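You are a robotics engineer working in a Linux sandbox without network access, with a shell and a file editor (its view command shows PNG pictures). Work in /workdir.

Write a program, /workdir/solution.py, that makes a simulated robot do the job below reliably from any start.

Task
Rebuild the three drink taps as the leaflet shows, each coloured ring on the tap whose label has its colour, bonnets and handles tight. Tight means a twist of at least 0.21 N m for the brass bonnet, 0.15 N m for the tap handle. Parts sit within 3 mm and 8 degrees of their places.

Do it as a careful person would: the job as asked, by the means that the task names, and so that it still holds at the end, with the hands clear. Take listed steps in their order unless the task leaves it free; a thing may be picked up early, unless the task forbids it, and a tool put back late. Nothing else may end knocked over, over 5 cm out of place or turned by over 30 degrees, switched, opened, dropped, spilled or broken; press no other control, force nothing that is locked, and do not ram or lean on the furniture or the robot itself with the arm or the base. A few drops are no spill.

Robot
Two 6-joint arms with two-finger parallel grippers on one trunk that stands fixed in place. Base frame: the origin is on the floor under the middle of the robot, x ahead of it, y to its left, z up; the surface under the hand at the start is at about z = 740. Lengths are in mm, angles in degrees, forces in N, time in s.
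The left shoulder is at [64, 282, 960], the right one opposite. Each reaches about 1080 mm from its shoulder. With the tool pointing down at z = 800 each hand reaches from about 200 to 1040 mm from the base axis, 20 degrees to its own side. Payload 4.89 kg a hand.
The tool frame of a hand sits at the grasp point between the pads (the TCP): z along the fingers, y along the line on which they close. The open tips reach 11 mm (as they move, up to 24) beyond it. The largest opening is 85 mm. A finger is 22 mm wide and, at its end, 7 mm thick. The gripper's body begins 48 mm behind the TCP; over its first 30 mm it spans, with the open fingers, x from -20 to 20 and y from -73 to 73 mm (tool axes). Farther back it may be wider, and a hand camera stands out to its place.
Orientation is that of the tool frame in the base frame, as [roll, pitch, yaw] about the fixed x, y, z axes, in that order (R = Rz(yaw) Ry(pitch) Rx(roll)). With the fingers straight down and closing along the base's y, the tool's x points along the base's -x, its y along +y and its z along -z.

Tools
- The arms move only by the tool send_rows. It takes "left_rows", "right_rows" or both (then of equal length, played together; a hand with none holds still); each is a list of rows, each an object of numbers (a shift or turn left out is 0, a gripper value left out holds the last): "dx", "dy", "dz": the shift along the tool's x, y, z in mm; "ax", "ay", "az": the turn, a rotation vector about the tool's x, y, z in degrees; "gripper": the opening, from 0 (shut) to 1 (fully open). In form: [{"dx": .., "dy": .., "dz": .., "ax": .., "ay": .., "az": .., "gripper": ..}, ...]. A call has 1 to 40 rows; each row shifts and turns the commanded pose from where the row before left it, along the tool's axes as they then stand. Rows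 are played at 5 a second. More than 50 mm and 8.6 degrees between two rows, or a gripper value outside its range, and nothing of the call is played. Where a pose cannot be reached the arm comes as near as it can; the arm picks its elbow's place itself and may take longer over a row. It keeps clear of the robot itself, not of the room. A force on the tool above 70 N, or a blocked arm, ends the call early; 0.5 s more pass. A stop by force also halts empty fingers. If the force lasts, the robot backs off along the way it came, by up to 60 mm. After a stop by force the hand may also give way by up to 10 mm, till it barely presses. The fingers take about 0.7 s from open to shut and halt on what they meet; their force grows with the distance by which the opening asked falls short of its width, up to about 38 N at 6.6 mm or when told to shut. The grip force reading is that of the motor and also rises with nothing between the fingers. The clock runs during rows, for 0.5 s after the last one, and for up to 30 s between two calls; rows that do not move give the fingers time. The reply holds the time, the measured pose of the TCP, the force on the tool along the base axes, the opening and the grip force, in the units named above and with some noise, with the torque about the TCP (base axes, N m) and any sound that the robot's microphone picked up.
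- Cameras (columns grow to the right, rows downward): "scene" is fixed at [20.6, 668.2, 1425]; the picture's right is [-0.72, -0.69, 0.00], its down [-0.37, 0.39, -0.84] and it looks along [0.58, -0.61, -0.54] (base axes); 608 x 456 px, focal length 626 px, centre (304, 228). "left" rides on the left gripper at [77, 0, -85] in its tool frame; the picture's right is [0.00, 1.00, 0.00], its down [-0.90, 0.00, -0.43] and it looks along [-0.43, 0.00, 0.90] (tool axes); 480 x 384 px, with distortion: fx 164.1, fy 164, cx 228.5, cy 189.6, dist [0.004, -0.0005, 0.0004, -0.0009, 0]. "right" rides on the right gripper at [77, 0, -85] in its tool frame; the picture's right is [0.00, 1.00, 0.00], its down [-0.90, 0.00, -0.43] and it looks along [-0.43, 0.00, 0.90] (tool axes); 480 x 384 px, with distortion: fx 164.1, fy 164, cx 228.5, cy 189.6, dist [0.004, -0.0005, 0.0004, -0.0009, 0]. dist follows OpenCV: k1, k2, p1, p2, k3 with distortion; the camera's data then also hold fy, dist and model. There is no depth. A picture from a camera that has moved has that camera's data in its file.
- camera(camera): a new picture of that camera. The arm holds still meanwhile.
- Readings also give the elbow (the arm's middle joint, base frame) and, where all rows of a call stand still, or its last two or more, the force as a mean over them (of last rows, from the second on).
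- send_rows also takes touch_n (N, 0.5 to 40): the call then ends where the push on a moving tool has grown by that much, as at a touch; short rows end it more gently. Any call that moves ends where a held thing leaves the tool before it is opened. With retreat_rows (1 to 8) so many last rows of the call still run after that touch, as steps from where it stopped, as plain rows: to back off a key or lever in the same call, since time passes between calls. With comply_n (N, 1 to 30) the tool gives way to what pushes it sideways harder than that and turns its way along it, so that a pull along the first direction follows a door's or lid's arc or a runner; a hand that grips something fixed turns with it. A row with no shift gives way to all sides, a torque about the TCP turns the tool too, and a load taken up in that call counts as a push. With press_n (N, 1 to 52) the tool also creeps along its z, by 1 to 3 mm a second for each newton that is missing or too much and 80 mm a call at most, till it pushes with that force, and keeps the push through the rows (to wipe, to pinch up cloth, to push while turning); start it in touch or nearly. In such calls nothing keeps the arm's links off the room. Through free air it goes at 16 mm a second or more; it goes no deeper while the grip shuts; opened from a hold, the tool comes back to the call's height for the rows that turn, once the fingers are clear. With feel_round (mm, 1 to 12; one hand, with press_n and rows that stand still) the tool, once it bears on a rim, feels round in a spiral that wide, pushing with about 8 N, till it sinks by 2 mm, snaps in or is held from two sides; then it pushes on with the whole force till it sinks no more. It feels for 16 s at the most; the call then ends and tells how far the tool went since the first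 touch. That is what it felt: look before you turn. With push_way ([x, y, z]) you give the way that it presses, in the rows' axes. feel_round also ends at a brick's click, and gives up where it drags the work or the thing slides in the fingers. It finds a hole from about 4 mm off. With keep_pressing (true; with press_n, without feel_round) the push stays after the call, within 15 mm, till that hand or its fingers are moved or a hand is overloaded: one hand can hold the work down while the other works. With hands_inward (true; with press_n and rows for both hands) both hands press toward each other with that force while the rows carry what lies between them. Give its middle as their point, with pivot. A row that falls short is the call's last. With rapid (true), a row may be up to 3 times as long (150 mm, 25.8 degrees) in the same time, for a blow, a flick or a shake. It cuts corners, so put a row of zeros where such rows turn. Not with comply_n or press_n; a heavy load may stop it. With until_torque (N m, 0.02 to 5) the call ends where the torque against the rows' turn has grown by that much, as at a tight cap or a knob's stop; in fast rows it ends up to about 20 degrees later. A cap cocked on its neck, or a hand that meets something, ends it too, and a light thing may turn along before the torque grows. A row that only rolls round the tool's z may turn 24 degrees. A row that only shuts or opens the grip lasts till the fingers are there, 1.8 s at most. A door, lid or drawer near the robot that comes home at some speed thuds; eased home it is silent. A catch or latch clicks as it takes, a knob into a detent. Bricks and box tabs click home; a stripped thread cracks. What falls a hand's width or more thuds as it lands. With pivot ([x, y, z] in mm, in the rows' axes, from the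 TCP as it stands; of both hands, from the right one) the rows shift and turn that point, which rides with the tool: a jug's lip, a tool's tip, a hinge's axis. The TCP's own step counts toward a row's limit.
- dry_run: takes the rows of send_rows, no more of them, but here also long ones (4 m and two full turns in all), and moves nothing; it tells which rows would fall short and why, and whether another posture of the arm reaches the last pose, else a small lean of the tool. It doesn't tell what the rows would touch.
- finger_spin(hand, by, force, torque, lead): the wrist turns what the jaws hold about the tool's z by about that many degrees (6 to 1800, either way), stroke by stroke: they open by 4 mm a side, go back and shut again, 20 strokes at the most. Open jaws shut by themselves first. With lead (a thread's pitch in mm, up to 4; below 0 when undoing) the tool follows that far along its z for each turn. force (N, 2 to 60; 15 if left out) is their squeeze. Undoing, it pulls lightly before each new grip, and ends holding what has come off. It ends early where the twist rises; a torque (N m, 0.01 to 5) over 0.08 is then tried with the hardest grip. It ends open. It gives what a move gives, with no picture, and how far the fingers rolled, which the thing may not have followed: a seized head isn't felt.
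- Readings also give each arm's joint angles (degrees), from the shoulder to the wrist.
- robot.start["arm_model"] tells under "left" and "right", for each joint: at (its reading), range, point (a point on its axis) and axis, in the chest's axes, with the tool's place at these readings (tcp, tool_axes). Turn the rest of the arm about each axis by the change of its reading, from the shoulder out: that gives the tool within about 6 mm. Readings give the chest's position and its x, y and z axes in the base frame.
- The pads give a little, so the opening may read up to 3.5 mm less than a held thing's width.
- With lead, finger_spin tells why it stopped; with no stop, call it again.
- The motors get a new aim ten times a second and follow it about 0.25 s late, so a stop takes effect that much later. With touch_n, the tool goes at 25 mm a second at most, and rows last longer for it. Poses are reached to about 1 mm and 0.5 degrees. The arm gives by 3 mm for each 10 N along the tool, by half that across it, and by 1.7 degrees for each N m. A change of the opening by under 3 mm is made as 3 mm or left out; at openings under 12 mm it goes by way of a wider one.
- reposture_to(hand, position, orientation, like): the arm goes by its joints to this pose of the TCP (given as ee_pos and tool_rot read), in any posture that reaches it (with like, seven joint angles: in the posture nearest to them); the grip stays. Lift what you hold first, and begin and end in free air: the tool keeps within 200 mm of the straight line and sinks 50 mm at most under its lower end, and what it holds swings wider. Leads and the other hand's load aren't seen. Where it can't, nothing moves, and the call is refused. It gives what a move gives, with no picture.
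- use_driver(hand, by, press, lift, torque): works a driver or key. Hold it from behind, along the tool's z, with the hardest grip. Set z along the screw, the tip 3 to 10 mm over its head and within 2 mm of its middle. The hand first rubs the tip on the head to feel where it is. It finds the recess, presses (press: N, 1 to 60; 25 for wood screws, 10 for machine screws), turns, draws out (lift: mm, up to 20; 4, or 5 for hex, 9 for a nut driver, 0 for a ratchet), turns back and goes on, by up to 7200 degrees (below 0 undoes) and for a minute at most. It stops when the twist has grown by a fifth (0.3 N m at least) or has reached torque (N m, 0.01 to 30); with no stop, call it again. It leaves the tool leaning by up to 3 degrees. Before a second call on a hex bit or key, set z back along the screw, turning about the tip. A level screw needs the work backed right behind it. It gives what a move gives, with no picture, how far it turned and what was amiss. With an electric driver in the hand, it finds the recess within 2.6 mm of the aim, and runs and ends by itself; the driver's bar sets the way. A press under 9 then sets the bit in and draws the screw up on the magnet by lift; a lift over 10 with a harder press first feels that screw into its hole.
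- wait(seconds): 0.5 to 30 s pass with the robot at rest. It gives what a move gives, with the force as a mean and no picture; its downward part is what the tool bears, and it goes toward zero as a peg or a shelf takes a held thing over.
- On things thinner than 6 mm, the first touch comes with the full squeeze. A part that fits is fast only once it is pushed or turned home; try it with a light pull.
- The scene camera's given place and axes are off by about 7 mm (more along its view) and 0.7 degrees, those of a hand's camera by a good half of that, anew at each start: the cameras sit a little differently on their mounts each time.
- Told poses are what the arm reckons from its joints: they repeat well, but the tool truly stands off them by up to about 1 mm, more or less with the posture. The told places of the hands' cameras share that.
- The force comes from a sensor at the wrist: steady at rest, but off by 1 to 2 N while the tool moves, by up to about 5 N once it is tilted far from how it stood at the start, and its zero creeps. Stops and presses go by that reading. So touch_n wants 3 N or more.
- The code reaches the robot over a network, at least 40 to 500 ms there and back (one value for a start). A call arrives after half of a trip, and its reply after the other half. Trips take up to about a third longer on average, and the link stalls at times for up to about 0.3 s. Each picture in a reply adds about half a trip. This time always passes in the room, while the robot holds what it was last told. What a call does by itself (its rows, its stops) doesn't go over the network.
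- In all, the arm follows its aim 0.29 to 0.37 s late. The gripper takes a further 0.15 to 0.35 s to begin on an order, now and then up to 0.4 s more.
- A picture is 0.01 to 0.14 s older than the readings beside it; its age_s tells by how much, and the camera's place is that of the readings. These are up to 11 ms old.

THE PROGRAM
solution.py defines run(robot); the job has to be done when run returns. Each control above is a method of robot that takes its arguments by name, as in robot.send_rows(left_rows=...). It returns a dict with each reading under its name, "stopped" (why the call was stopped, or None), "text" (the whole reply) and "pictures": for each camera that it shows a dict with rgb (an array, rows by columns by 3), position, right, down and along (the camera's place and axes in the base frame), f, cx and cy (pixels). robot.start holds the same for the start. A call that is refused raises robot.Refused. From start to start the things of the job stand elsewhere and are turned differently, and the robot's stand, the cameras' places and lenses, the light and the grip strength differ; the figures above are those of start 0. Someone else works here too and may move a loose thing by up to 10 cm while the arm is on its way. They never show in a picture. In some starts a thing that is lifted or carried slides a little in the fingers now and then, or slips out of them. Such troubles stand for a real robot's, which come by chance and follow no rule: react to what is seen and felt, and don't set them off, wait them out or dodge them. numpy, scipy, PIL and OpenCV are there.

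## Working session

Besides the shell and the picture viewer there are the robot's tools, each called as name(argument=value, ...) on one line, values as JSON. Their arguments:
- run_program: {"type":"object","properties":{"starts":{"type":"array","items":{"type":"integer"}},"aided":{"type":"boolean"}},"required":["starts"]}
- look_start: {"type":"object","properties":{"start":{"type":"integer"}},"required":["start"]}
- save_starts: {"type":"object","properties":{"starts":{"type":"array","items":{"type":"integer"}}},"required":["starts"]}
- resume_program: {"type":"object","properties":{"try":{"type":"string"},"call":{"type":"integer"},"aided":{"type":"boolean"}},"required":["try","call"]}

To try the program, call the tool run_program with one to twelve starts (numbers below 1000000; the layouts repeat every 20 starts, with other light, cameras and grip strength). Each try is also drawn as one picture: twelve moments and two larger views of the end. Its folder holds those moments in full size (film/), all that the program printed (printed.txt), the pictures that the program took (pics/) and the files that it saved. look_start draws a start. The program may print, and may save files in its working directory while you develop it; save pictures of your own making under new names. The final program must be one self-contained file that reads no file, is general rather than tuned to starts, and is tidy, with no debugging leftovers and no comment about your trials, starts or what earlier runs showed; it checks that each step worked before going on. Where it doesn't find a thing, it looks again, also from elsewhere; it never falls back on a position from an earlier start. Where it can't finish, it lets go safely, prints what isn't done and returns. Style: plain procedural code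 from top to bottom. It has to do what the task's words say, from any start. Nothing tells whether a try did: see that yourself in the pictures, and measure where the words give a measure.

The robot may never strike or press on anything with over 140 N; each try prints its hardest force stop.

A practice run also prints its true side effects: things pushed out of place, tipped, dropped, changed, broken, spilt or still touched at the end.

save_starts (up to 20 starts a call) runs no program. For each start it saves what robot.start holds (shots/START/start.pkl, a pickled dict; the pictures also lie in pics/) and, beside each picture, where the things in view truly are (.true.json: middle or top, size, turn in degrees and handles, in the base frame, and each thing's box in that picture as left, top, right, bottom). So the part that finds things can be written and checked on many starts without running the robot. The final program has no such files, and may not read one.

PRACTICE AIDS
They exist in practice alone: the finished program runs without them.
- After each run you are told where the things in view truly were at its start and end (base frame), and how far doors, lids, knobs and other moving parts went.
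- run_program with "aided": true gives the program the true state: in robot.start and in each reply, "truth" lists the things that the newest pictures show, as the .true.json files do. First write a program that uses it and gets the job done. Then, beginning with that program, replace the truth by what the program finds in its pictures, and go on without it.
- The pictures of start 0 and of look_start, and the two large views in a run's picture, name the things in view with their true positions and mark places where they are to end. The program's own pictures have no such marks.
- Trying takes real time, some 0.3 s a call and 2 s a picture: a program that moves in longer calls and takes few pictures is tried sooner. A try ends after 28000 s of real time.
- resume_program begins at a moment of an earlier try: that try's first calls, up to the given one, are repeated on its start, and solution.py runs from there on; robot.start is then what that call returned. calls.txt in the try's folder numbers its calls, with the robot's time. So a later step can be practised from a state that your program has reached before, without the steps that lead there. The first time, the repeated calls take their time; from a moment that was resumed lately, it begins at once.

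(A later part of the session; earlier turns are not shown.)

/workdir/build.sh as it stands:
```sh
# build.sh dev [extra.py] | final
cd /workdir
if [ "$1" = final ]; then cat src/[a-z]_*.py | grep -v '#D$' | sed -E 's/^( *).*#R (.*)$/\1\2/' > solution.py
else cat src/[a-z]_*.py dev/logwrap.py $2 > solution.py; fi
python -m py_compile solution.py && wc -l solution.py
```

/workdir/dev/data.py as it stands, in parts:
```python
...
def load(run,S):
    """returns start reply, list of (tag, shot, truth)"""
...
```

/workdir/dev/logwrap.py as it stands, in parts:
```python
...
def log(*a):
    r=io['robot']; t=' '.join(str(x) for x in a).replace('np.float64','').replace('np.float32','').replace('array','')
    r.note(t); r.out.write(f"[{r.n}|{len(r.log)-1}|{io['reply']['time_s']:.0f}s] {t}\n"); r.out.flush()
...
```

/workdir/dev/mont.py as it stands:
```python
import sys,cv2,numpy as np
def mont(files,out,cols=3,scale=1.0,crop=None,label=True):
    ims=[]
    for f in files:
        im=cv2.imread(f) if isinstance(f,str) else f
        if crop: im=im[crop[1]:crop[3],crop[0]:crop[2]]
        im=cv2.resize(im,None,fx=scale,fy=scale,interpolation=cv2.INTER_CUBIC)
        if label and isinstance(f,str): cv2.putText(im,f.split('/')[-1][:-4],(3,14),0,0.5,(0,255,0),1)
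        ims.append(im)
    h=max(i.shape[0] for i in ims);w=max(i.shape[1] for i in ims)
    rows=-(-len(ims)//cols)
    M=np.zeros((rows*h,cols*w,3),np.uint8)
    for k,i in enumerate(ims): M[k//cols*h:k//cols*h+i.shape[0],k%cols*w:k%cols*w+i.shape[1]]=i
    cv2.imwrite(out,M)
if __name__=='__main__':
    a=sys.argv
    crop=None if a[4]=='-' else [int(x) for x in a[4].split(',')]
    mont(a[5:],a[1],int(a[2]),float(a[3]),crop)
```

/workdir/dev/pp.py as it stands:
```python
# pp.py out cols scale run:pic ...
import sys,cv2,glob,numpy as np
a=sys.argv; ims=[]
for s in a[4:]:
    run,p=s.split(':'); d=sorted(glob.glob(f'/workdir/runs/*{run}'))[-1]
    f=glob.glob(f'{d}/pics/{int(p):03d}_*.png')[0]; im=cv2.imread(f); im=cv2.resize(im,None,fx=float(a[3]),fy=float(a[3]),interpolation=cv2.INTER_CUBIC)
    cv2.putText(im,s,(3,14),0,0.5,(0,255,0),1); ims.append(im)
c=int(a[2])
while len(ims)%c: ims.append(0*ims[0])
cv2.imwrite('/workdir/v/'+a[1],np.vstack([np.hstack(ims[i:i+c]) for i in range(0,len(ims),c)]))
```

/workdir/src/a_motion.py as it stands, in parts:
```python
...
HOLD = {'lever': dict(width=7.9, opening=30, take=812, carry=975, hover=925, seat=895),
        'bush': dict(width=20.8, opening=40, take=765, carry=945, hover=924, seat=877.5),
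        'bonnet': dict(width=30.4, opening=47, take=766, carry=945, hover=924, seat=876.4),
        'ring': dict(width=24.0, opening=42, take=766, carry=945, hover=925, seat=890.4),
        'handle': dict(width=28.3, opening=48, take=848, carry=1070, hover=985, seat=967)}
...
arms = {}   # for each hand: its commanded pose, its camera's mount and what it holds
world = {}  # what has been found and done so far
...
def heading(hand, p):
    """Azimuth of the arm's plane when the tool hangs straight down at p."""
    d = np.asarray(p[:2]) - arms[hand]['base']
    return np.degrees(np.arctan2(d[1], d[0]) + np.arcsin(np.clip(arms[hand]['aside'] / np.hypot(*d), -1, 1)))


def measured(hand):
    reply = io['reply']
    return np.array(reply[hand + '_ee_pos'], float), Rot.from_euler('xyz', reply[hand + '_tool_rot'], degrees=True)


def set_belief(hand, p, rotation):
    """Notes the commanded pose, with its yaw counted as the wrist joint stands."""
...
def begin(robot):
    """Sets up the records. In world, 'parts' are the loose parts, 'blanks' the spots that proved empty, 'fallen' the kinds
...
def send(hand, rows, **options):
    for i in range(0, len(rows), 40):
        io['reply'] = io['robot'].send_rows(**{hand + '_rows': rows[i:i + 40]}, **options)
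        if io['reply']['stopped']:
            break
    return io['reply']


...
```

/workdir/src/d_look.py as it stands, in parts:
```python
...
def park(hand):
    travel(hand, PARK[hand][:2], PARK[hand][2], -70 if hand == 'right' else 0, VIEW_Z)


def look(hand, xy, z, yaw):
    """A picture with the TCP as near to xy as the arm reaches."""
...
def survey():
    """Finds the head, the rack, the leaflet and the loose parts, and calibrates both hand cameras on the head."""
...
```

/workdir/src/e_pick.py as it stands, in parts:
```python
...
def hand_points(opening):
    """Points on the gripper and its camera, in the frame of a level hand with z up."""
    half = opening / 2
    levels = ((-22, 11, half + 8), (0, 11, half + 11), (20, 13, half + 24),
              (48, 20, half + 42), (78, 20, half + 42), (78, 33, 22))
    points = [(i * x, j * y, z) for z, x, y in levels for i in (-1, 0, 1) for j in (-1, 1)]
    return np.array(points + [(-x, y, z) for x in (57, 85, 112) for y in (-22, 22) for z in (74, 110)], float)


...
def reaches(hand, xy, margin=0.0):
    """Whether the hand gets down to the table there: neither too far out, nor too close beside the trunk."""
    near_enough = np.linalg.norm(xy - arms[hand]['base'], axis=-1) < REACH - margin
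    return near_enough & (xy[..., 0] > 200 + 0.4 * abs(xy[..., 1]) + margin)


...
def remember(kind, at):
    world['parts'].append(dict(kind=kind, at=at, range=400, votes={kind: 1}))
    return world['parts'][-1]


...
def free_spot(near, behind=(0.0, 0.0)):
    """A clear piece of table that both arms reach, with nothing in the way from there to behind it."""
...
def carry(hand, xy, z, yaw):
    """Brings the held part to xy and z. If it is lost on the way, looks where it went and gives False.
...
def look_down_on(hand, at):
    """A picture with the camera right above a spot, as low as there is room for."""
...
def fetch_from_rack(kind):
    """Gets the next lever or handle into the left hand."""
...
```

View /workdir/v/a.png

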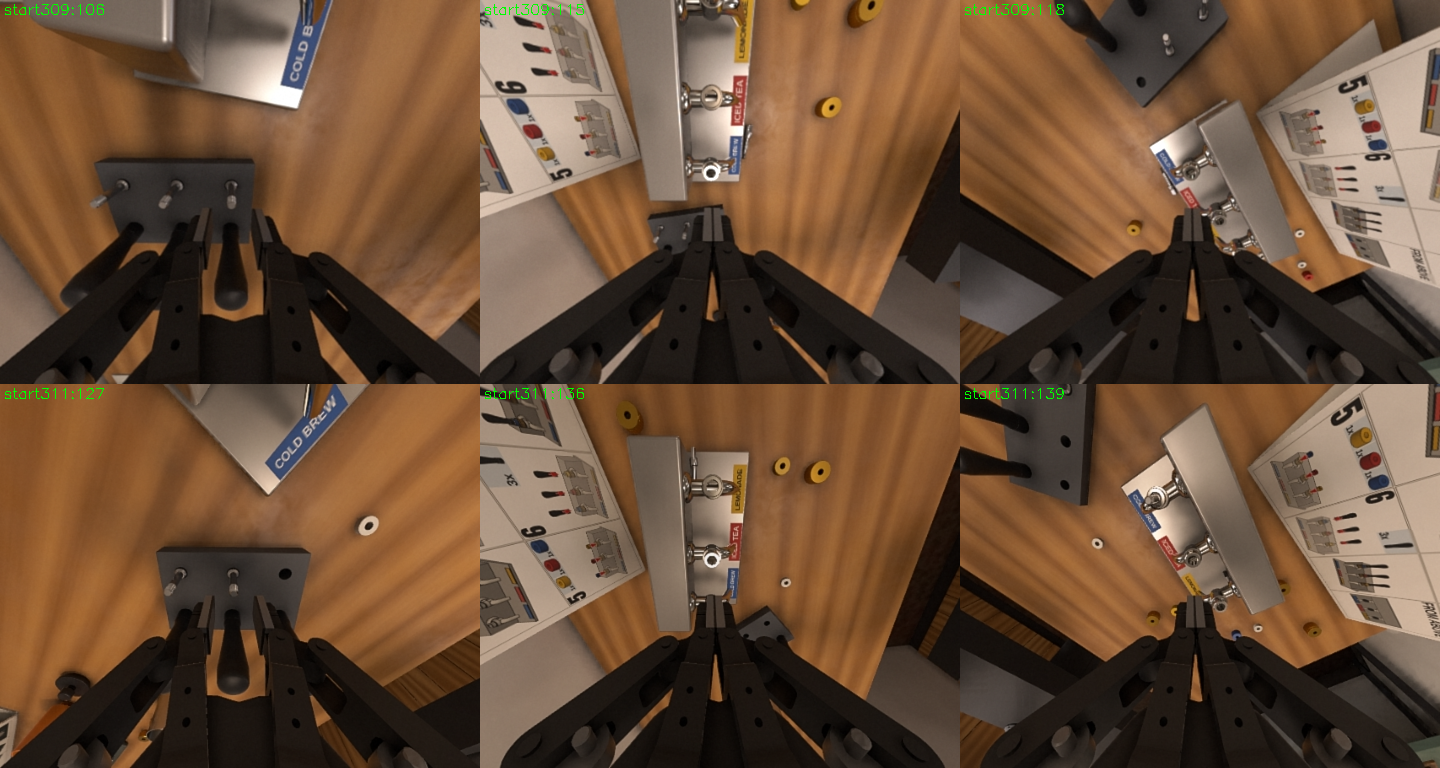

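```bash
cd /workdir; cp solution.py v/solution_036.py; sh build.sh dev; cat dev/sum.sh dev/ev.sh; cat dev/data.py; ls runs/036_start304/pics | grep png | tr '\n' ' '
```

```text
1212 solution.py
for d in /workdir/runs/$1_start*; do echo "# ${d##*_start} $(head -c 200 $d/printed.txt | head -2) felt:$(grep -c felt $d/log.txt) turned:$(grep -o 'turned [0-9]*' $d/log.txt | cut -c8- | tr '\n' ' ') back:$(grep -o 'back .*' $d/log.txt | cut -c6- | tr '\n' ' ')"
grep -E "LOST|SOUND|travel|touched|head again|ODD" $d/log.txt | cut -c1-190 | head -${2:-8}; done
for d in /workdir/runs/$1*; do echo "# ${d##*/}"; grep -E "== TIP|== b|== .*ring|ODD|LOST|plan|shade|travel|SOUND|touched${2:+|$2}" $d/log.txt | cut -c1-150 | sed -E 's/^\[[0-9]+\|([0-9]+)\|[0-9]+s\]/\1/; s/ODD stray//; s/[][()]//g; s/ +/ /g' | awk '{printf "%s; ", $0} END{print ""}' | sed 's/; \([0-9]*\) ==/\n\1 ==/g'; done
import pickle,glob,sys,json
sys.path.insert(0,'/workdir/dev')
import numpy as np,cv2
from mont import mont
class FakeRobot:
    def __init__(s,start): s.start=start
def unpack(r):
    r=dict(r)
    if r.get('pictures'): r['pictures']={k:dict(v,rgb=cv2.imdecode(v['rgb'],1) if v['rgb'].ndim<3 else v['rgb']) for k,v in r['pictures'].items()}
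    return r
def load(run,S):
    """returns start reply, list of (tag, shot, truth)"""
    log=pickle.load(open(run+'/log.pkl','rb'))
    rb=FakeRobot(unpack(log[0][2])); S.begin(rb); out=[]; tag=None
    for n,kw,r in log[1:]:
        if n=='note': tag=kw[0]; continue
        if n=='camera':
            r=unpack(r); rb.camera=lambda camera,r=r: r
            if kw['camera']=='scene': out.append((tag,r['pictures']['scene'],r.get('truth'))); continue
            sh=S.picture(kw['camera']); sh['width']=S.io['reply'][kw['camera']+'_width']; out.append((tag,sh,r.get('truth')))
        else: S.io['reply']=r
    return rb.start,out
RUNS=sorted(glob.glob('/workdir/runs/01[89]_start*'),key=lambda s:s[-3:])
def lib(*names):
    import types
    S=types.ModuleType('S')
    for n in names: exec(compile(open(f'/workdir/src/{n}.py').read(),n,'exec'),S.__dict__)
    return S
000_left.png 000_right.png 000_scene.png 004_left.png 006_left.png 009_left.png 011_left.png 014_left.png 016_left.png 019_left.png 021_left.png 024_left.png 026_left.png 030_left.png 034_left.png 039_left.png 044_left.png 049_left.png 053_left.png 057_left.png 062_right.png 065_right.png 067_right.png 070_right.png 073_right.png 078_right.png 083_right.png 087_right.png 092_right.png 097_right.png 102_left.png 106_left.png 114_left.png 122_left.png 126_left.png 134_left.png 142_left.png 146_left.png 154_left.png 190_left.png 193_left.png 201_left.png 204_left.png 207_left.png 209_left.png 212_left.png 225_left.png 235_left.png 243_left.png 253_left.png 261_left.png 272_left.png 274_left.png 277_left.png 280_left.png 283_left.png 286_left.png 288_left.png 290_left.png 292_left.png 294_left.png 296_left.png 300_right.png 302_right.png 304_right.png 307_left.png 309_left.png 311_left.png 313_left.png 315_left.png 318_left.png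 321_right.png 323_right.png 325_right.png 328_left.png 330_left.png 333_left.png 335_left.png 337_left.png 339_left.png 342_right.png 344_right.png 346_right.png 
```

run_program(starts=[304,309,311], aided=true)

```text
start 304: the program ran to its end; ended at 1059 s after 579 calls; force stops 0; side effects: none; picture: runs/037_start304/film.png
truly, at the start (base frame, mm): tap head middle [591.0, 26.0, 796.0], turned 79.0 degrees; tap lever middle [479.0, 277.0, 777.0], turned -112.0 degrees; nylon bush middle [447.0, 123.0, 744.0], turned -179.0 degrees; blue ring middle [639.0, -165.0, 747.0], turned 17.0 degrees; tap lever middle [534.0, 254.0, 777.0], turned -112.0 degrees; nylon bush middle [584.0, -257.0, 744.0], turned 81.0 degrees; red ring middle [431.0, -109.0, 747.0], turned -113.0 degrees; tap lever middle [590.0, 232.0, 777.0], turned -112.0 degrees; nylon bush middle [799.0, 73.0, 744.0], turned 88.0 degrees; yellow ring middle [701.0, -167.0, 747.0], turned 2.0 degrees; brass bonnet middle [360.0, -143.0, 750.0], turned 81.0 degrees; tap handle middle [502.0, 333.0, 810.0], turned 68.0 degrees; brass bonnet middle [519.0, -229.0, 750.0], turned 150.0 degrees; tap handle middle [557.0, 310.0, 810.0], turned 68.0 degrees; brass bonnet middle [522.0, -287.0, 750.0], turned 151.0 degrees; tap handle middle [613.0, 287.0, 810.0], turned 68.0 degrees
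truly, at the end (base frame, mm): tap head middle [592.0, 26.0, 796.0], turned 79.0 degrees; blue ring middle [595.0, -66.0, 872.0], turned -62.0 degrees; red ring middle [612.0, 22.0, 872.0], turned 85.0 degrees; yellow ring middle [629.0, 110.0, 872.0], turned -7.0 degrees; brass bonnet middle [595.0, -66.0, 854.0], turned 74.0 degrees; tap handle middle [595.0, -66.0, 925.0], turned 145.0 degrees; brass bonnet middle [612.0, 22.0, 854.0], turned 85.0 degrees; tap handle middle [612.0, 22.0, 925.0], turned 130.0 degrees; brass bonnet middle [628.0, 111.0, 854.0], turned 150.0 degrees; tap handle middle [629.0, 111.0, 925.0], turned 130.0 degrees; catch cup middle [515.0, 610.0, 769.0], turned -90.0 degrees; thumb nut middle [515.0, 690.0, 747.0], turned 90.0 degrees; grind collar middle [595.0, 655.0, 755.0], turned 90.0 degrees; drying rack middle [546.0, 282.0, 758.0], turned -112.0 degrees

start 309: the program ran to its end; ended at 954 s after 522 calls; force stops 0; side effects: none; picture: runs/037_start309/film.png
truly, at the start (base frame, mm): tap head middle [642.0, 84.0, 796.0], turned -100.0 degrees; tap lever middle [654.0, 315.0, 777.0], turned -90.0 degrees; nylon bush middle [615.0, -145.0, 744.0], turned -165.0 degrees; blue ring middle [479.0, -87.0, 747.0], turned -105.0 degrees; tap lever middle [714.0, 315.0, 777.0], turned -90.0 degrees; nylon bush middle [681.0, -239.0, 744.0], turned 140.0 degrees; red ring middle [676.0, -287.0, 747.0], turned 117.0 degrees; tap lever middle [774.0, 315.0, 777.0], turned -90.0 degrees; nylon bush middle [721.0, -136.0, 744.0], turned -78.0 degrees; yellow ring middle [481.0, -18.0, 747.0], turned 151.0 degrees; brass bonnet middle [430.0, 128.0, 750.0], turned -114.0 degrees; tap handle middle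 [654.0, 375.0, 810.0], turned 90.0 degrees; brass bonnet middle [525.0, -182.0, 750.0], turned -3.0 degrees; tap handle middle [714.0, 375.0, 810.0], turned 90.0 degrees; brass bonnet middle [396.0, 12.0, 750.0], turned -92.0 degrees; tap handle middle [774.0, 375.0, 810.0], turned 90.0 degrees
truly, at the end (base frame, mm): tap head middle [642.0, 84.0, 796.0], turned -100.0 degrees; blue ring middle [638.0, 175.0, 872.0], turned -100.0 degrees; red ring middle [623.0, 87.0, 872.0], turned 140.0 degrees; yellow ring middle [607.0, -1.0, 872.0], turned 149.0 degrees; brass bonnet middle [638.0, 176.0, 854.0], turned -114.0 degrees; tap handle middle [638.0, 176.0, 925.0], turned -61.0 degrees; brass bonnet middle [607.0, -2.0, 854.0], turned -7.0 degrees; tap handle middle [623.0, 87.0, 925.0], turned -43.0 degrees; brass bonnet middle [623.0, 87.0, 854.0], turned -90.0 degrees; tap handle middle [607.0, -1.0, 925.0], turned -60.0 degrees

start 311: the program ran to its end; ended at 1093 s after 561 calls; force stops 0; side effects: none; picture: runs/037_start311/film.png
truly, at the start (base frame, mm): tap head middle [733.0, 110.0, 796.0], turned -100.0 degrees; tap lever middle [617.0, 321.0, 777.0], turned -59.0 degrees; nylon bush middle [568.0, 230.0, 744.0], turned 70.0 degrees; blue ring middle [648.0, -146.0, 747.0], turned 60.0 degrees; tap lever middle [668.0, 353.0, 777.0], turned -59.0 degrees; nylon bush middle [702.0, -163.0, 744.0], turned 166.0 degrees; red ring middle [655.0, -202.0, 747.0], turned 133.0 degrees; tap lever middle [719.0, 384.0, 777.0], turned -59.0 degrees; nylon bush middle [529.0, -187.0, 744.0], turned 47.0 degrees; yellow ring middle [580.0, 10.0, 747.0], turned 114.0 degrees; brass bonnet middle [800.0, -89.0, 750.0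], turned 113.0 degrees; tap handle middle [585.0, 372.0, 810.0], turned 121.0 degrees; brass bonnet middle [804.0, -246.0, 750.0], turned -109.0 degrees; tap handle middle [636.0, 404.0, 810.0], turned 121.0 degrees; brass bonnet middle [524.0, 29.0, 750.0], turned 34.0 degrees; tap handle middle [688.0, 435.0, 810.0], turned 121.0 degrees
truly, at the end (base frame, mm): tap head middle [735.0, 110.0, 796.0], turned -100.0 degrees; blue ring middle [731.0, 203.0, 872.0], turned 95.0 degrees; red ring middle [715.0, 114.0, 872.0], turned 134.0 degrees; yellow ring middle [701.0, 25.0, 872.0], turned 114.0 degrees; brass bonnet middle [716.0, 113.0, 854.0], turned 77.0 degrees; tap handle middle [731.0, 202.0, 925.0], turned -46.0 degrees; brass bonnet middle [701.0, 25.0, 854.0], turned -162.0 degrees; tap handle middle [716.0, 114.0, 925.0], turned -54.0 degrees; brass bonnet middle [731.0, 202.0, 854.0], turned 25.0 degrees; tap handle middle [701.0, 25.0, 925.0], turned -50.0 degrees; catch cup middle [615.0, 660.0, 769.0], turned -90.0 degrees; drying rack middle [652.0, 378.0, 758.0], turned -59.0 degrees
```

```bash
cd /workdir; sh build.sh final; sh dev/sum.sh 037 20; cat src/e_pick.py | grep -n "#D" | head -20; cat runs/036_start304/calls.txt | sed -n 118,260p | sed 's/ s send_rows//; s/ s camera/ CAM/' | tr '\n' ';'
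```

```text
1149 solution.py
# 304  felt:1 turned:1096 1094 1099 1482 1487 1490  back:-0.18 -0.23 -0.21 
[304|402|528s] SOUND heard thud
[304|403|530s] travel stopped stopped in row 4 (left hand): the held thing left the tool; the commanded pose is now the measured one [ 627.2 -142.2  945. ]
[304|404|530s] LOST blue ring [ 627.2 -142.2  945. ] 0.0
[314|417|547s] ODD stray blue ring [ 685.5 -350.5] 776 ('blue ring', ([ 685.94, -350.96]), None)
[338|447|587s] ODD stray stray [575.  377.5] 776 None
[348|459|604s] ODD stray stray [ 460. -265.] 776 ('blue ring', ([ 460.77, -264.11]), (-68.43609331653903))
[370|487|639s] ODD stray blue ring [ 458.25 -267.5 ] 775 ('blue ring', ([ 457.96, -266.55]), None)
# 309  felt:5 turned:1105 1097 1092 1499 1482 1490  back:-0.01 -0.02 -0.18 
# 311  felt:4 turned:1175 1087 1163 1485 1486 1489  back:-0.17 -0.17 -0.21 
[338|438|630s] ODD binds
22:        log('ODD width', kind, arms[hand]['width'])  #D
94:    log('room', round(hand_room(xy, hold['take'], yaw, hold['opening']), 1))  #D
107:    log('take touched' if measured(hand)[0][2] > take + 3 else 'down', measured(hand)[0][2] - take)  #D
120:    log('take', hand, kind, part['at'], xy - part['at'], round(yaw), round(score, 2), round(share, 2), colour)  #D
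156:        log('glide', count, round(np.hypot(*(poses[count - 1][:2] - xy))))  #D
164:        log('LOST', arm['held'], measured(hand)[0], reading(hand, 'width'))  #D
190:        log('tipped', spot, measured('right')[0], reading('right', 'width'))  #D
217:    log('ODD stray', stray['kind'], stray['at'], round(shot['tcp'][2]), seen)  #D
275:        log('rack near', pose - rack, round(share, 2))  #D
118 165.0 CAM;119 166.6;120 168.3;121 168.4 CAM;122 170.7;123 172.3;124 173.8;125 175.1;126 177.3;127 180.0;128 180.1 CAM;129 181.7;130 183.1;131 190.0;132 191.1;133 208.4;134 209.9;135 211.0;136 228.3;137 229.5;138 231.0;139 232.1;140 233.2;141 234.6;142 236.5;143 238.0;144 240.5;145 248.2;146 249.3;147 266.6;148 268.1;149 269.6;150 286.9;151 288.4;152 289.6;153 291.1;154 292.6;155 293.7;156 295.1;157 297.0;158 297.0 CAM;159 298.4;160 300.1;161 300.2 CAM;162 302.6;163 304.1;164 305.7;165 307.0;166 309.2;167 311.8;168 311.9 CAM;169 313.1;170 314.8;171 314.9 CAM;172 319.7;173 319.7 CAM;174 321.9;175 322.0 CAM;176 324.5;177 326.2;178 326.3 CAM;179 327.9;180 330.1;181 341.6;182 342.8;183 360.4;184 362.5;185 363.6;186 364.6;187 366.3;188 368.2;189 368.3 CAM;190 369.9;191 371.6;192 373.1;193 374.3;194 375.2;195 376.7;196 379.0;197 380.6;198 380.6 CAM;199 382.2;200 386.2;201 387.5;202 388.7;203 389.6;204 391.5;205 393.4;206 393.5 CAM;207 395.1;208 396.8;209 398.3;210 399.5;211 400.4;212 401.9;213 403.9;214 405.4;215 405.4 CAM;216 407.0;217 411.2;218 412.5;219 413.6;220 414.6;221 416.7;222 418.6;223 418.7 CAM;224 420.3;225 422.0;226 423.5;227 424.7;228 426.2;229 427.7;230 429.2;231 430.1;232 431.6;233 431.7 CAM;234 435.0;235 435.1 CAM;236 438.4;237 440.5;238 440.6 CAM;239 442.4;240 444.1;241 444.2 CAM;242 448.0;243 448.1 CAM;244 449.3;245 451.6;246 451.7 CAM;247 454.4;248 454.5 CAM;249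 457.1;250 457.2 CAM;251 459.6;252 459.7 CAM;253 462.4;254 462.5 CAM;255 465.5;256 465.6 CAM;257 469.5;258 472.9;259 472.9 CAM;260 475.6;
```

```bash
cd /workdir; python dev/pp.py a.png 4 0.8 036_start304:146 036_start304:154 036_start304:190 036_start304:193 036_start304:201 036_start304:207 036_start304:212 036_start304:261 036_start304:272 036_start304:274 036_start304:277 036_start304:280
```

```text
(no output)
```

View /workdir/v/a.png

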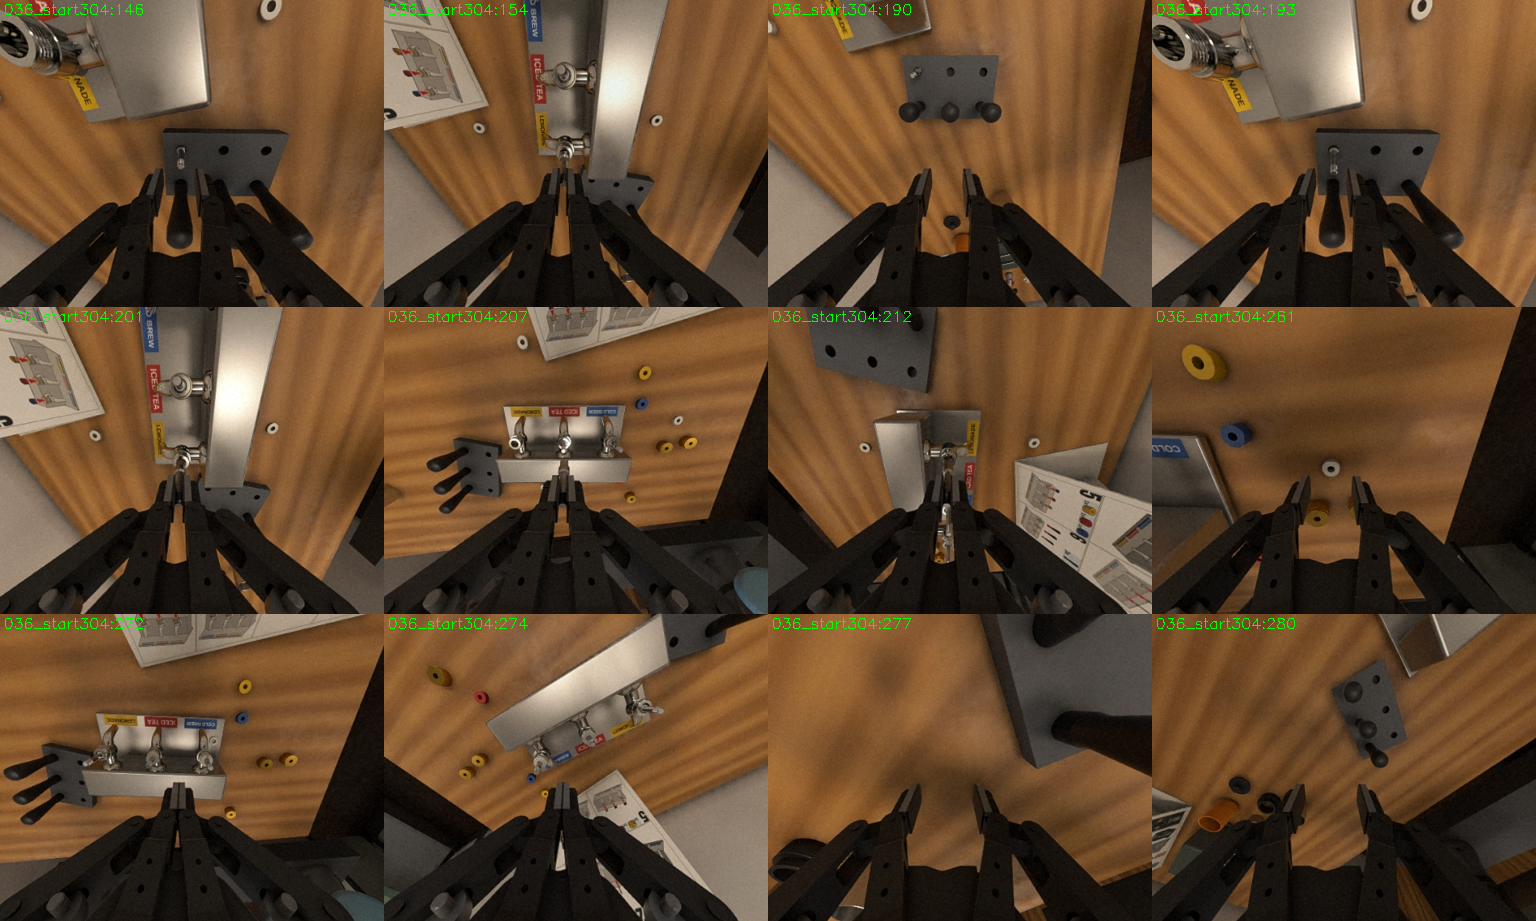

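```bash
cd /workdir; for d in runs/0*; do if [ -f $d/log.txt ]; then n=$(grep -c "^.*== " $d/log.txt); grep -H -E "LOST" $d/log.txt | sed "s#runs/##; s#/log.txt##" | cut -c1-140; fi; done; echo; for d in runs/0*; do [ -f $d/log.txt ] && echo "${d##*/}:$(grep -c '== ' $d/log.txt)"; done | tr '\n' ' '
```

```text
022_start131:[343|432|625s] LOST blue ring [ 648.6 -141.7  945.9] 0.0
028_start209:[203|248|320s] LOST bush [ 619.  -139.6  795.2] 0.0
031_start214:[340|398|525s] LOST bush [ 429.7 -113.5  795.5] 0.0
031_start214:[421|510|671s] LOST bush [ 587.  -112.6  794.9] 0.0
033_start215:[223|288|355s] LOST bonnet [ 564.7 -113.5  795.9] 0.0
033_start216:[217|275|328s] LOST bonnet [542.3 -12.3 796.6] 0.0
033_start223:[396|526|814s] LOST yellow ring [ 579.8 -200.5  832.6] 0.0
035_start228:[306|399|552s] LOST bonnet [ 555.6 -139.7  795.9] 0.0
037_start304:[304|404|530s] LOST blue ring [ 627.2 -142.2  945. ] 0.0

020_start120:15 020_start125:15 020_start127:15 020_start129:15 021_start127:0 022_start121:15 022_start122:15 022_start123:15 022_start124:15 022_start126:15 022_start128:15 022_start130:15 022_start131:16 022_start132:9 022_start133:15 022_start134:15 022_start135:15 023_start135:0 024_start135:0 025_start135:0 026_start132:12 026_start136:15 026_start137:9 026_start138:15 026_start139:15 026_start200:15 026_start201:15 026_start202:15 026_start203:15 026_start204:15 026_start205:12 026_start206:15 027_start207:0 027_start208:0 028_start132:15 028_start137:15 028_start205:15 028_start209:16 028_start210:15 028_start211:15 029_start124:4 029_start130:4 029_start131:4 029_start135:4 030_start124:13 030_start135:13 030_start212:16 030_start213:16 031_start124:19 031_start135:19 031_start214:11 032_start214:0 033_start215:16 033_start216:16 033_start217:15 033_start218:15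 033_start219:15 033_start220:15 033_start221:15 033_start222:16 033_start223:15 033_start224:15 033_start225:15 033_start226:15 034_start227:1 034_start228:1 034_start229:15 035_start214:15 035_start227:15 035_start228:16 035_start230:15 035_start231:15 035_start232:15 035_start233:15 035_start234:15 035_start247:15 035_start248:16 035_start253:15 035_start254:15 037_start304:16 037_start309:15 037_start311:15 
```

```bash
cd /workdir; for s in 300 301 302 303 305 306 307 308 310; do echo -n "$s: "; ls runs/036_start$s/pics | grep -c png; done; ls start0 start0/pics v | head -60; cat start0/pics/000_scene.true.json 2>/dev/null | head -50; ls shots | head -3; python - <<'E'
import json,glob
f=sorted(glob.glob('/workdir/shots/*/pics/*scene*.true.json'))[0]
for t in json.load(open(f)) if isinstance(json.load(open(f)),list) else json.load(open(f)).get('things',[]): print(t)
E
```

```text
300: 71
301: 71
302: 76
303: 71
305: 69
306: 70
307: 69
308: 69
310: 68
start0:
pics

start0/pics:
000_left.json
000_left.png
000_right.json
000_right.png
000_scene.json
000_scene.png

v:
207.png
208.png
a.png
all_left0.png
all_left1.png
all_right0.png
all_right1.png
all_scene0.png
all_scene1.png
b.png
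m.png
m2.png
s0.png
solution_036.py
top0.png
top1.png
0
1
10
{'name': 'tap head', 'centre': [653.0, 103.0, 796.0], 'size': [290.0, 160.0, 112.0], 'yaw': -86.0, 'tilt': 0, 'foot_top_z': [740.0, 852.0], 'box': [160, 201, 342, 360]}
{'name': 'tap lever', 'centre': [584.0, 330.0, 777.0], 'size': [13.0, 13.0, 64.0], 'yaw': -81.0, 'tilt': 0, 'foot_top_z': [745.0, 808.0], 'box': [167, 351, 177, 379]}
{'name': 'nylon bush', 'centre': [580.0, -323.0, 744.0], 'size': [21.0, 20.0, 8.0], 'yaw': -110.0, 'tilt': 0, 'foot_top_z': [740.0, 748.0], 'box': [424, 213, 434, 221]}
{'name': 'blue ring', 'centre': [441.0, 145.0, 747.0], 'size': [24.0, 23.0, 14.0], 'yaw': 56.0, 'tilt': 0, 'foot_top_z': [740.0, 754.0], 'box': [323, 358, 340, 376]}
{'name': 'tap lever', 'centre': [643.0, 340.0, 777.0], 'size': [13.0, 13.0, 64.0], 'yaw': -81.0, 'tilt': 0, 'foot_top_z': [745.0, 808.0], 'box': [137, 334, 148, 360]}
{'name': 'nylon bush', 'centre': [714.0, -236.0, 744.0], 'size': [21.0, 20.0, 8.0], 'yaw': 24.0, 'tilt': 0, 'foot_top_z': [740.0, 748.0], 'box': [348, 205, 358, 213]}
{'name': 'red ring', 'centre': [688.0, -85.0, 747.0], 'size': [24.0, 23.0, 14.0], 'yaw': -43.0, 'tilt': 0, 'foot_top_z': [740.0, 754.0], 'box': [308, 235, 321, 247]}
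{'name': 'tap lever', 'centre': [703.0, 349.0, 777.0], 'size': [13.0, 13.0, 64.0], 'yaw': -81.0, 'tilt': 0, 'foot_top_z': [745.0, 808.0], 'box': [108, 318, 120, 345]}
{'name': 'nylon bush', 'centre': [530.0, 78.0, 744.0], 'size': [21.0, 20.0, 8.0], 'yaw': -54.0, 'tilt': 0, 'foot_top_z': [740.0, 748.0], 'box': [311, 314, 324, 325]}
{'name': 'yellow ring', 'centre': [598.0, -109.0, 747.0], 'size': [24.0, 23.0, 14.0], 'yaw': 36.0, 'tilt': 0, 'foot_top_z': [740.0, 754.0], 'box': [351, 248, 364, 261]}
{'name': 'brass bonnet', 'centre': [529.0, -66.0, 750.0], 'size': [31.0, 31.0, 21.0], 'yaw': -173.0, 'tilt': 0, 'foot_top_z': [740.0, 761.0], 'box': [363, 269, 382, 288]}
{'name': 'tap handle', 'centre': [575.0, 389.0, 810.0], 'size': [29.0, 29.0, 92.0], 'yaw': 99.0, 'tilt': 0, 'foot_top_z': [764.0, 856.0], 'box': [122, 348, 149, 407]}
{'name': 'brass bonnet', 'centre': [720.0, -292.0, 750.0], 'size': [31.0, 31.0, 21.0], 'yaw': 48.0, 'tilt': 0, 'foot_top_z': [740.0, 761.0], 'box': [360, 188, 375, 204]}
{'name': 'tap handle', 'centre': [634.0, 399.0, 810.0], 'size': [29.0, 29.0, 92.0], 'yaw': 99.0, 'tilt': 0, 'foot_top_z': [764.0, 856.0], 'box': [91, 330, 119, 388]}
{'name': 'brass bonnet', 'centre': [542.0, -137.0, 750.0], 'size': [31.0, 31.0, 21.0], 'yaw': -3.0, 'tilt': 0, 'foot_top_z': [740.0, 761.0], 'box': [381, 250, 399, 268]}
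{'name': 'tap handle', 'centre': [693.0, 409.0, 810.0], 'size': [29.0, 29.0, 92.0], 'yaw': 99.0, 'tilt': 0, 'foot_top_z': [764.0, 856.0], 'box': [62, 313, 91, 370]}
```

```bash
cd /workdir/dev; cat > s1.py <<'E'
from data import *
np.set_printoptions(precision=1,suppress=True,linewidth=200)
for d in sorted(glob.glob('/workdir/runs/0[23]*_start*')):
    try: log=pickle.load(open(d+'/log.pkl','rb'))
    except Exception: continue
    for i,(n,kw,r) in enumerate(log):
        if n!='note' and r.get('stopped') and 'left the' in r['stopped']:
            hand='left' if 'left_rows' in kw else 'right'
            j=i
            while not (log[j][0]=='send_rows' and len(log[j][1].get(hand+'_rows',[]))==1 and log[j][1][hand+'_rows'][0].get('gripper',1)==0 ) and j>0: j-=1
            print('##',d[-12:],i,r['stopped'][:40])
            for k in range(j,i+1):
                if log[k][0] in('note','start'): continue
                q=log[k][2]
                print('   ',log[k][0][:4],len(log[k][1].get(hand+'_rows',[])),round(q['time_s']-log[j][2]['time_s'],1),np.array(q[hand+'_ee_pos']),q[hand+'_width'],q[hand+'_finger_force'],np.array(q[hand+'_contact_force']),q.get('heard'))
E
python s1.py | head -120
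```

```text
## 022_start126 373 stopped in row 5 (right hand): the held 
    send 1 0.0 [ 665.9 -395.8  766. ] 30.8 31.5 [ 0.2 -0.3  0.4] NoneTraceback (most recent call last):
  File "/workdir/dev/s1.py", line 15, in <module>
    print('   ',log[k][0][:4],len(log[k][1].get(hand+'_rows',[])),round(q['time_s']-log[j][2]['time_s'],1),np.array(q[hand+'_ee_pos']),q[hand+'_width'],q[hand+'_finger_force'],np.array(q[hand+'_contact_force']),q.get('heard'))
                                                                        ~^^^^^^^^^^
KeyError: 'time_s'
```

```bash
cd /workdir/dev; sed -i "s/if log\[k\]\[0\] in('note','start'): continue/if log[k][0] in('note','start','camera'): continue/" s1.py; python s1.py | head -120
```

```text
## 022_start126 373 stopped in row 5 (right hand): the held 
    send 1 0.0 [ 665.9 -395.8  766. ] 30.8 31.5 [ 0.2 -0.3  0.4] None
    send 4 1.7 [ 665.9 -396.7  935.3] 30.8 32.0 [-0.7  0.6 -0.5] None
    send 5 3.5 [ 534.7 -235.1  935.5] 0.0 25.5 [-0.3 -0.2  1. ] thud
## 022_start131 430 stopped in row 1 (left hand): the held t
    send 1 0.0 [ 647.9 -145.5  766.4] 23.1 41.1 [-0.2  0.7  0.3] None
    send 4 1.9 [ 648.  -145.6  945.2] 16.0 1.6 [-0.3  1.2  0.1] thud
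    send 8 2.6 [ 648.6 -141.7  945.9] 0.0 31.9 [-0.6  1.   0.1] None
## 022_start133 378 stopped in row 4 (right hand): the held 
    send 1 0.0 [ 753.5 -284.7  766.1] 30.8 40.6 [-0.2 -0.6  0. ] None
    send 4 1.8 [ 753.5 -285.1  925.8] 0.0 32.8 [ 1.  -0.5 -0.4] None
## 022_start133 399 stopped in row 4 (right hand): the held 
    send 1 0.0 [ 725.6 -293.6  766. ] 30.8 40.7 [ 0.3 -0.2 -0.1] None
    send 4 1.8 [ 725.3 -294.3  934.9] 30.8 41.1 [ 0.1 -0.7 -1.6] None
    send 4 3.3 [ 618.6 -164.6  934.6] 30.8 40.9 [ 0.9 -1.  -1.1] None
    send 7 4.7 [ 619.5 -165.   807.9] 0.0 32.9 [-0.4  0.1  0.1] thud
## 026_start132 486 stopped in row 3 (right hand): the held 
    send 1 0.0 [ 663.7 -196.5  765.9] 23.7 39.4 [ 0.6  0.  -0.3] None
    send 4 1.8 [ 663.3 -196.6  934.7] 23.7 38.6 [ 0.4  0.5 -1.3] None
    send 3 3.1 [ 604.9 -174.9  934.8] 0.0 31.3 [ 1.   0.  -0.8] thud
## 026_start137 372 stopped in row 3 (right hand): the held 
    send 1 0.0 [ 630.8 -305.6  765.8] 30.4 41.7 [ 0.2 -0.2 -0.1] None
    send 4 1.7 [ 630.5 -305.9  934.8] 30.4 42.2 [-0.1 -0.3 -1.3] None
    send 3 3.0 [ 555.4 -219.9  935.7] 0.0 33.3 [ 0.4  0.1 -0.4] thud
## 026_start205 498 stopped in row 6 (right hand): the held 
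    send 1 0.0 [ 727.2 -386.3  766.2] 23.7 33.2 [-1.  -0.4  0.3] None
    send 4 2.1 [ 728.2 -387.   934.7] 23.7 32.7 [-0.6 -0.4 -0.6] None
    send 6 3.8 [ 600.5 -234.3  935.2] 0.0 26.7 [-0.3 -0.5  0.5] thud
## 028_start209 246 stopped in row 2 (left hand): the held t
    send 1 0.0 [ 621.  -164.5  765.3] 20.5 41.4 [-0.5  0.2  0.9] None
    send 2 1.1 [ 621.1 -164.5  794.6] 20.5 41.4 [-0.3 -0.4 -0.7] None
    send 2 2.2 [ 619.  -139.6  795.2] 0.0 32.1 [-0.3 -0.9 -0.8] None
## 031_start214 396 stopped in row 3 (left hand): the held t
    send 1 0.0 [ 407.2 -164.5  765.1] 20.1 34.9 [ 0.3 -0.6  0. ] None
    send 2 1.2 [ 406.7 -164.3  795. ] 20.1 34.6 [ 0.1 -1.1 -0.5] None
    send 5 2.4 [ 429.7 -113.5  795.5] 0.0 23.0 [ 0.6 -0.8 -0.8] None
## 031_start214 508 stopped in row 4 (left hand): the held t
    send 1 0.0 [ 594.4 -185.6  765.1] 20.8 34.9 [ 0.5 -1.5  0.3] None
    send 2 1.2 [ 594.2 -185.7  795.2] 20.8 34.9 [ 0.6 -0.5 -0.3] None
    send 5 2.5 [ 587.  -112.6  794.9] 0.0 25.4 [ 0.4 -0.9 -1.2] None
## 033_start215 286 stopped in row 2 (left hand): the held t
    send 1 0.0 [ 564.6 -113.5  766.3] 30.9 31.8 [-0.4  0.2  0.7] None
    send 2 1.4 [ 564.7 -113.5  795.9] 0.0 18.6 [ 0.1 -0.2 -0.1] None
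## 033_start215 373 stopped in row 4 (right hand): the held 
    send 1 0.0 [ 474.6 -342.1  765.9] 30.9 31.5 [-0.5 -0.2  0.8] None
    send 2 1.3 [ 474.6 -342.2  796.4] 30.9 31.1 [-0.1 -0.7 -0.9] None
    send 3 2.7 [ 440.  -295.1  795.4] 30.9 31.7 [ 0.3 -1.2 -0.4] None
    send 4 4.2 [ 441.  -295.5  785.1] 0.0 20.5 [-0.1 -0.5  0.1] None
## 033_start216 273 stopped in row 2 (left hand): the held t
    send 1 0.0 [542.3 -12.2 765.7] 30.4 44.1 [-0.1 -0.1 -0.2] None
    send 2 1.3 [542.3 -12.3 796.6] 0.0 32.0 [-0.1  0.3 -1.8] None
## 033_start223 523 stopped in row 4 (right hand): the held 
    send 1 0.0 [ 689.6 -282.4  766.2] 23.5 37.9 [-0.2  0.5  1.2] None
    send 2 1.5 [ 689.6 -282.5  796.1] 23.5 38.3 [ 0.5  0.6 -0.1] None
    send 6 3.8 [ 582.4 -201.8  796.6] 23.5 37.9 [ 0.7 -0.5 -0.1] None
    send 4 5.5 [ 581.4 -201.9  945.6] 23.5 37.8 [0.  0.7 0.2] None
    send 1 6.7 [ 579.8 -200.4  945.7] 23.5 37.8 [ 0.8  1.1 -0.3] None
    send 7 8.2 [ 579.8 -200.5  832.6] 0.0 29.4 [0.3 1.  0.7] thud
## 035_start228 397 stopped in row 5 (left hand): the held t
    send 1 0.0 [ 513.3 -250.4  765.4] 30.3 31.6 [ 0.  -0.6  1.3] None
    send 2 1.2 [ 513.9 -250.4  795.4] 30.3 31.4 [ 0.   0.1 -0.3] None
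    send 8 3.0 [ 555.6 -139.7  795.9] 0.0 25.9 [-0.1 -0.3  0.3] None
## 037_start304 401 stopped in row 4 (left hand): the held t
    send 1 0.0 [ 638.5 -166.9  766.3] 23.1 42.9 [-0.5  0.   0.6] None
    send 2 1.2 [ 638.4 -166.7  795.8] 23.1 43.0 [-0.5  0.5  0.1] None
    send 2 2.3 [ 627.4 -143.   796.2] 23.1 43.1 [-0.3  0.1 -0.1] None
    send 4 3.8 [ 627.2 -142.2  945. ] 0.0 34.2 [-0.4  0.4  0. ] thud
```

```bash
cd /workdir; cat dev/x7.py; python - <<'E'
import cv2,numpy as np
def c(f,x0,y0,x1,y1,s):
    im=cv2.imread(f)[y0:y1,x0:x1]; return cv2.resize(im,None,fx=s,fy=s,interpolation=cv2.INTER_CUBIC)
ims=[c('runs/036_start309/pics/115_left.png',215,85,315,185,5),c('runs/036_start311/pics/136_left.png',180,40,280,140,5),c('runs/036_start309/pics/106_left.png',80,140,180,240,5),
c('runs/036_start304/pics/154_left.png',180,140,280,240,5),c('runs/036_start304/pics/212_left.png',180,140,280,240,5),c('runs/036_start304/pics/272_left.png',200,110,300,210,5)]
cv2.imwrite('v/a.png',np.vstack([np.hstack(ims[:3]),np.hstack(ims[3:])]))
E
```

```text
def main(robot):
    real_run(robot)
    for index in range(3):
        xy = tap_at(index)
        travel('left', xy, 1010, heading('left', xy) + 100, opening=48)
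        move('left', (*xy, 962), settle=True, step=10)
        world['zero'] = reading('left', 'moment')[2]
        seize('left', 'handle')
        print('tap', index, 'twist at each further 2 degrees:', [round(float(nudge(2.0)), 2) for _ in range(12)])
        let_go()
    park('left')
```

View /workdir/v/a.png

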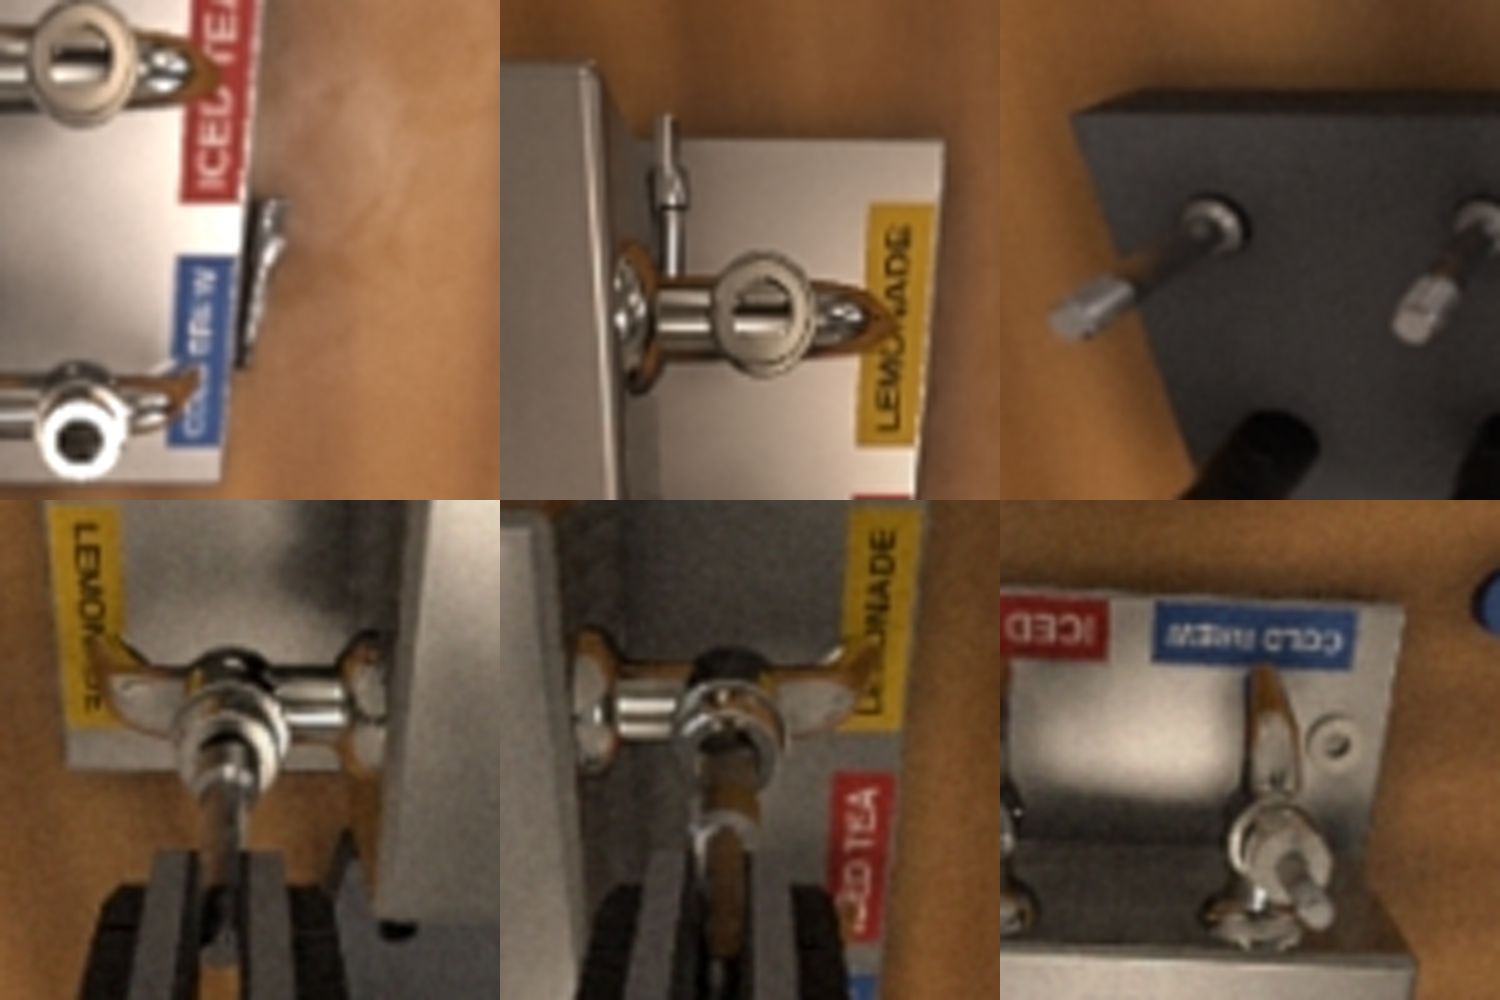

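```bash
cd /workdir; cat > dev/x8.py <<'E'
def main(robot):
    begin(robot); survey()
    rng = np.random.default_rng(int(abs(world['head'][0]*100)))
    spots=[]
    for kind in ('lever','handle'):
        for i in range(3):
          try:
            fetch_from_rack(kind); world[kind]+=1
            spot = free_spot(rng.uniform((400,-100),(750,400)))
            z = HOLD[kind]['take'] + (30 if i<2 else 150)
            if not carry('left', spot, z, heading('left',spot)+rng.uniform(-90,90)): continue
            send('left',[{'dx':float(rng.uniform(10,30)),'gripper':0.55},{'dx':10.0},{}]); arms['left']['held']=None; set_belief('left',*measured('left'))
            robot.wait(seconds=3)
            for yaw in arms['left']['yaw']+np.array([0,150]):
                log('far',kind); look('left', spot, 980, yaw)
            c=[t for t in robot.truth if t['name']=='tap '+kind and t['centre'][2]<772 and all(np.hypot(*(np.array(t['centre'][:2])-s))>8 for s in spots)]
            if not c: log('none'); continue
            t=min(c,key=lambda t:np.hypot(*(np.array(t['centre'][:2])-spot))); at=np.array(t['centre'][:2]); spots.append(at)
            log('plan',kind,spot,z,t)
            look_down_on('right' if reaches('right',at) and i!=1 else 'left', at+rng.uniform(-10,10,2))
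            remember('x',at)
          except RuntimeError as e: log('ERR',e)
    park(world['working'])
E
sh build.sh dev dev/x8.py
```

```text
1235 solution.py
```

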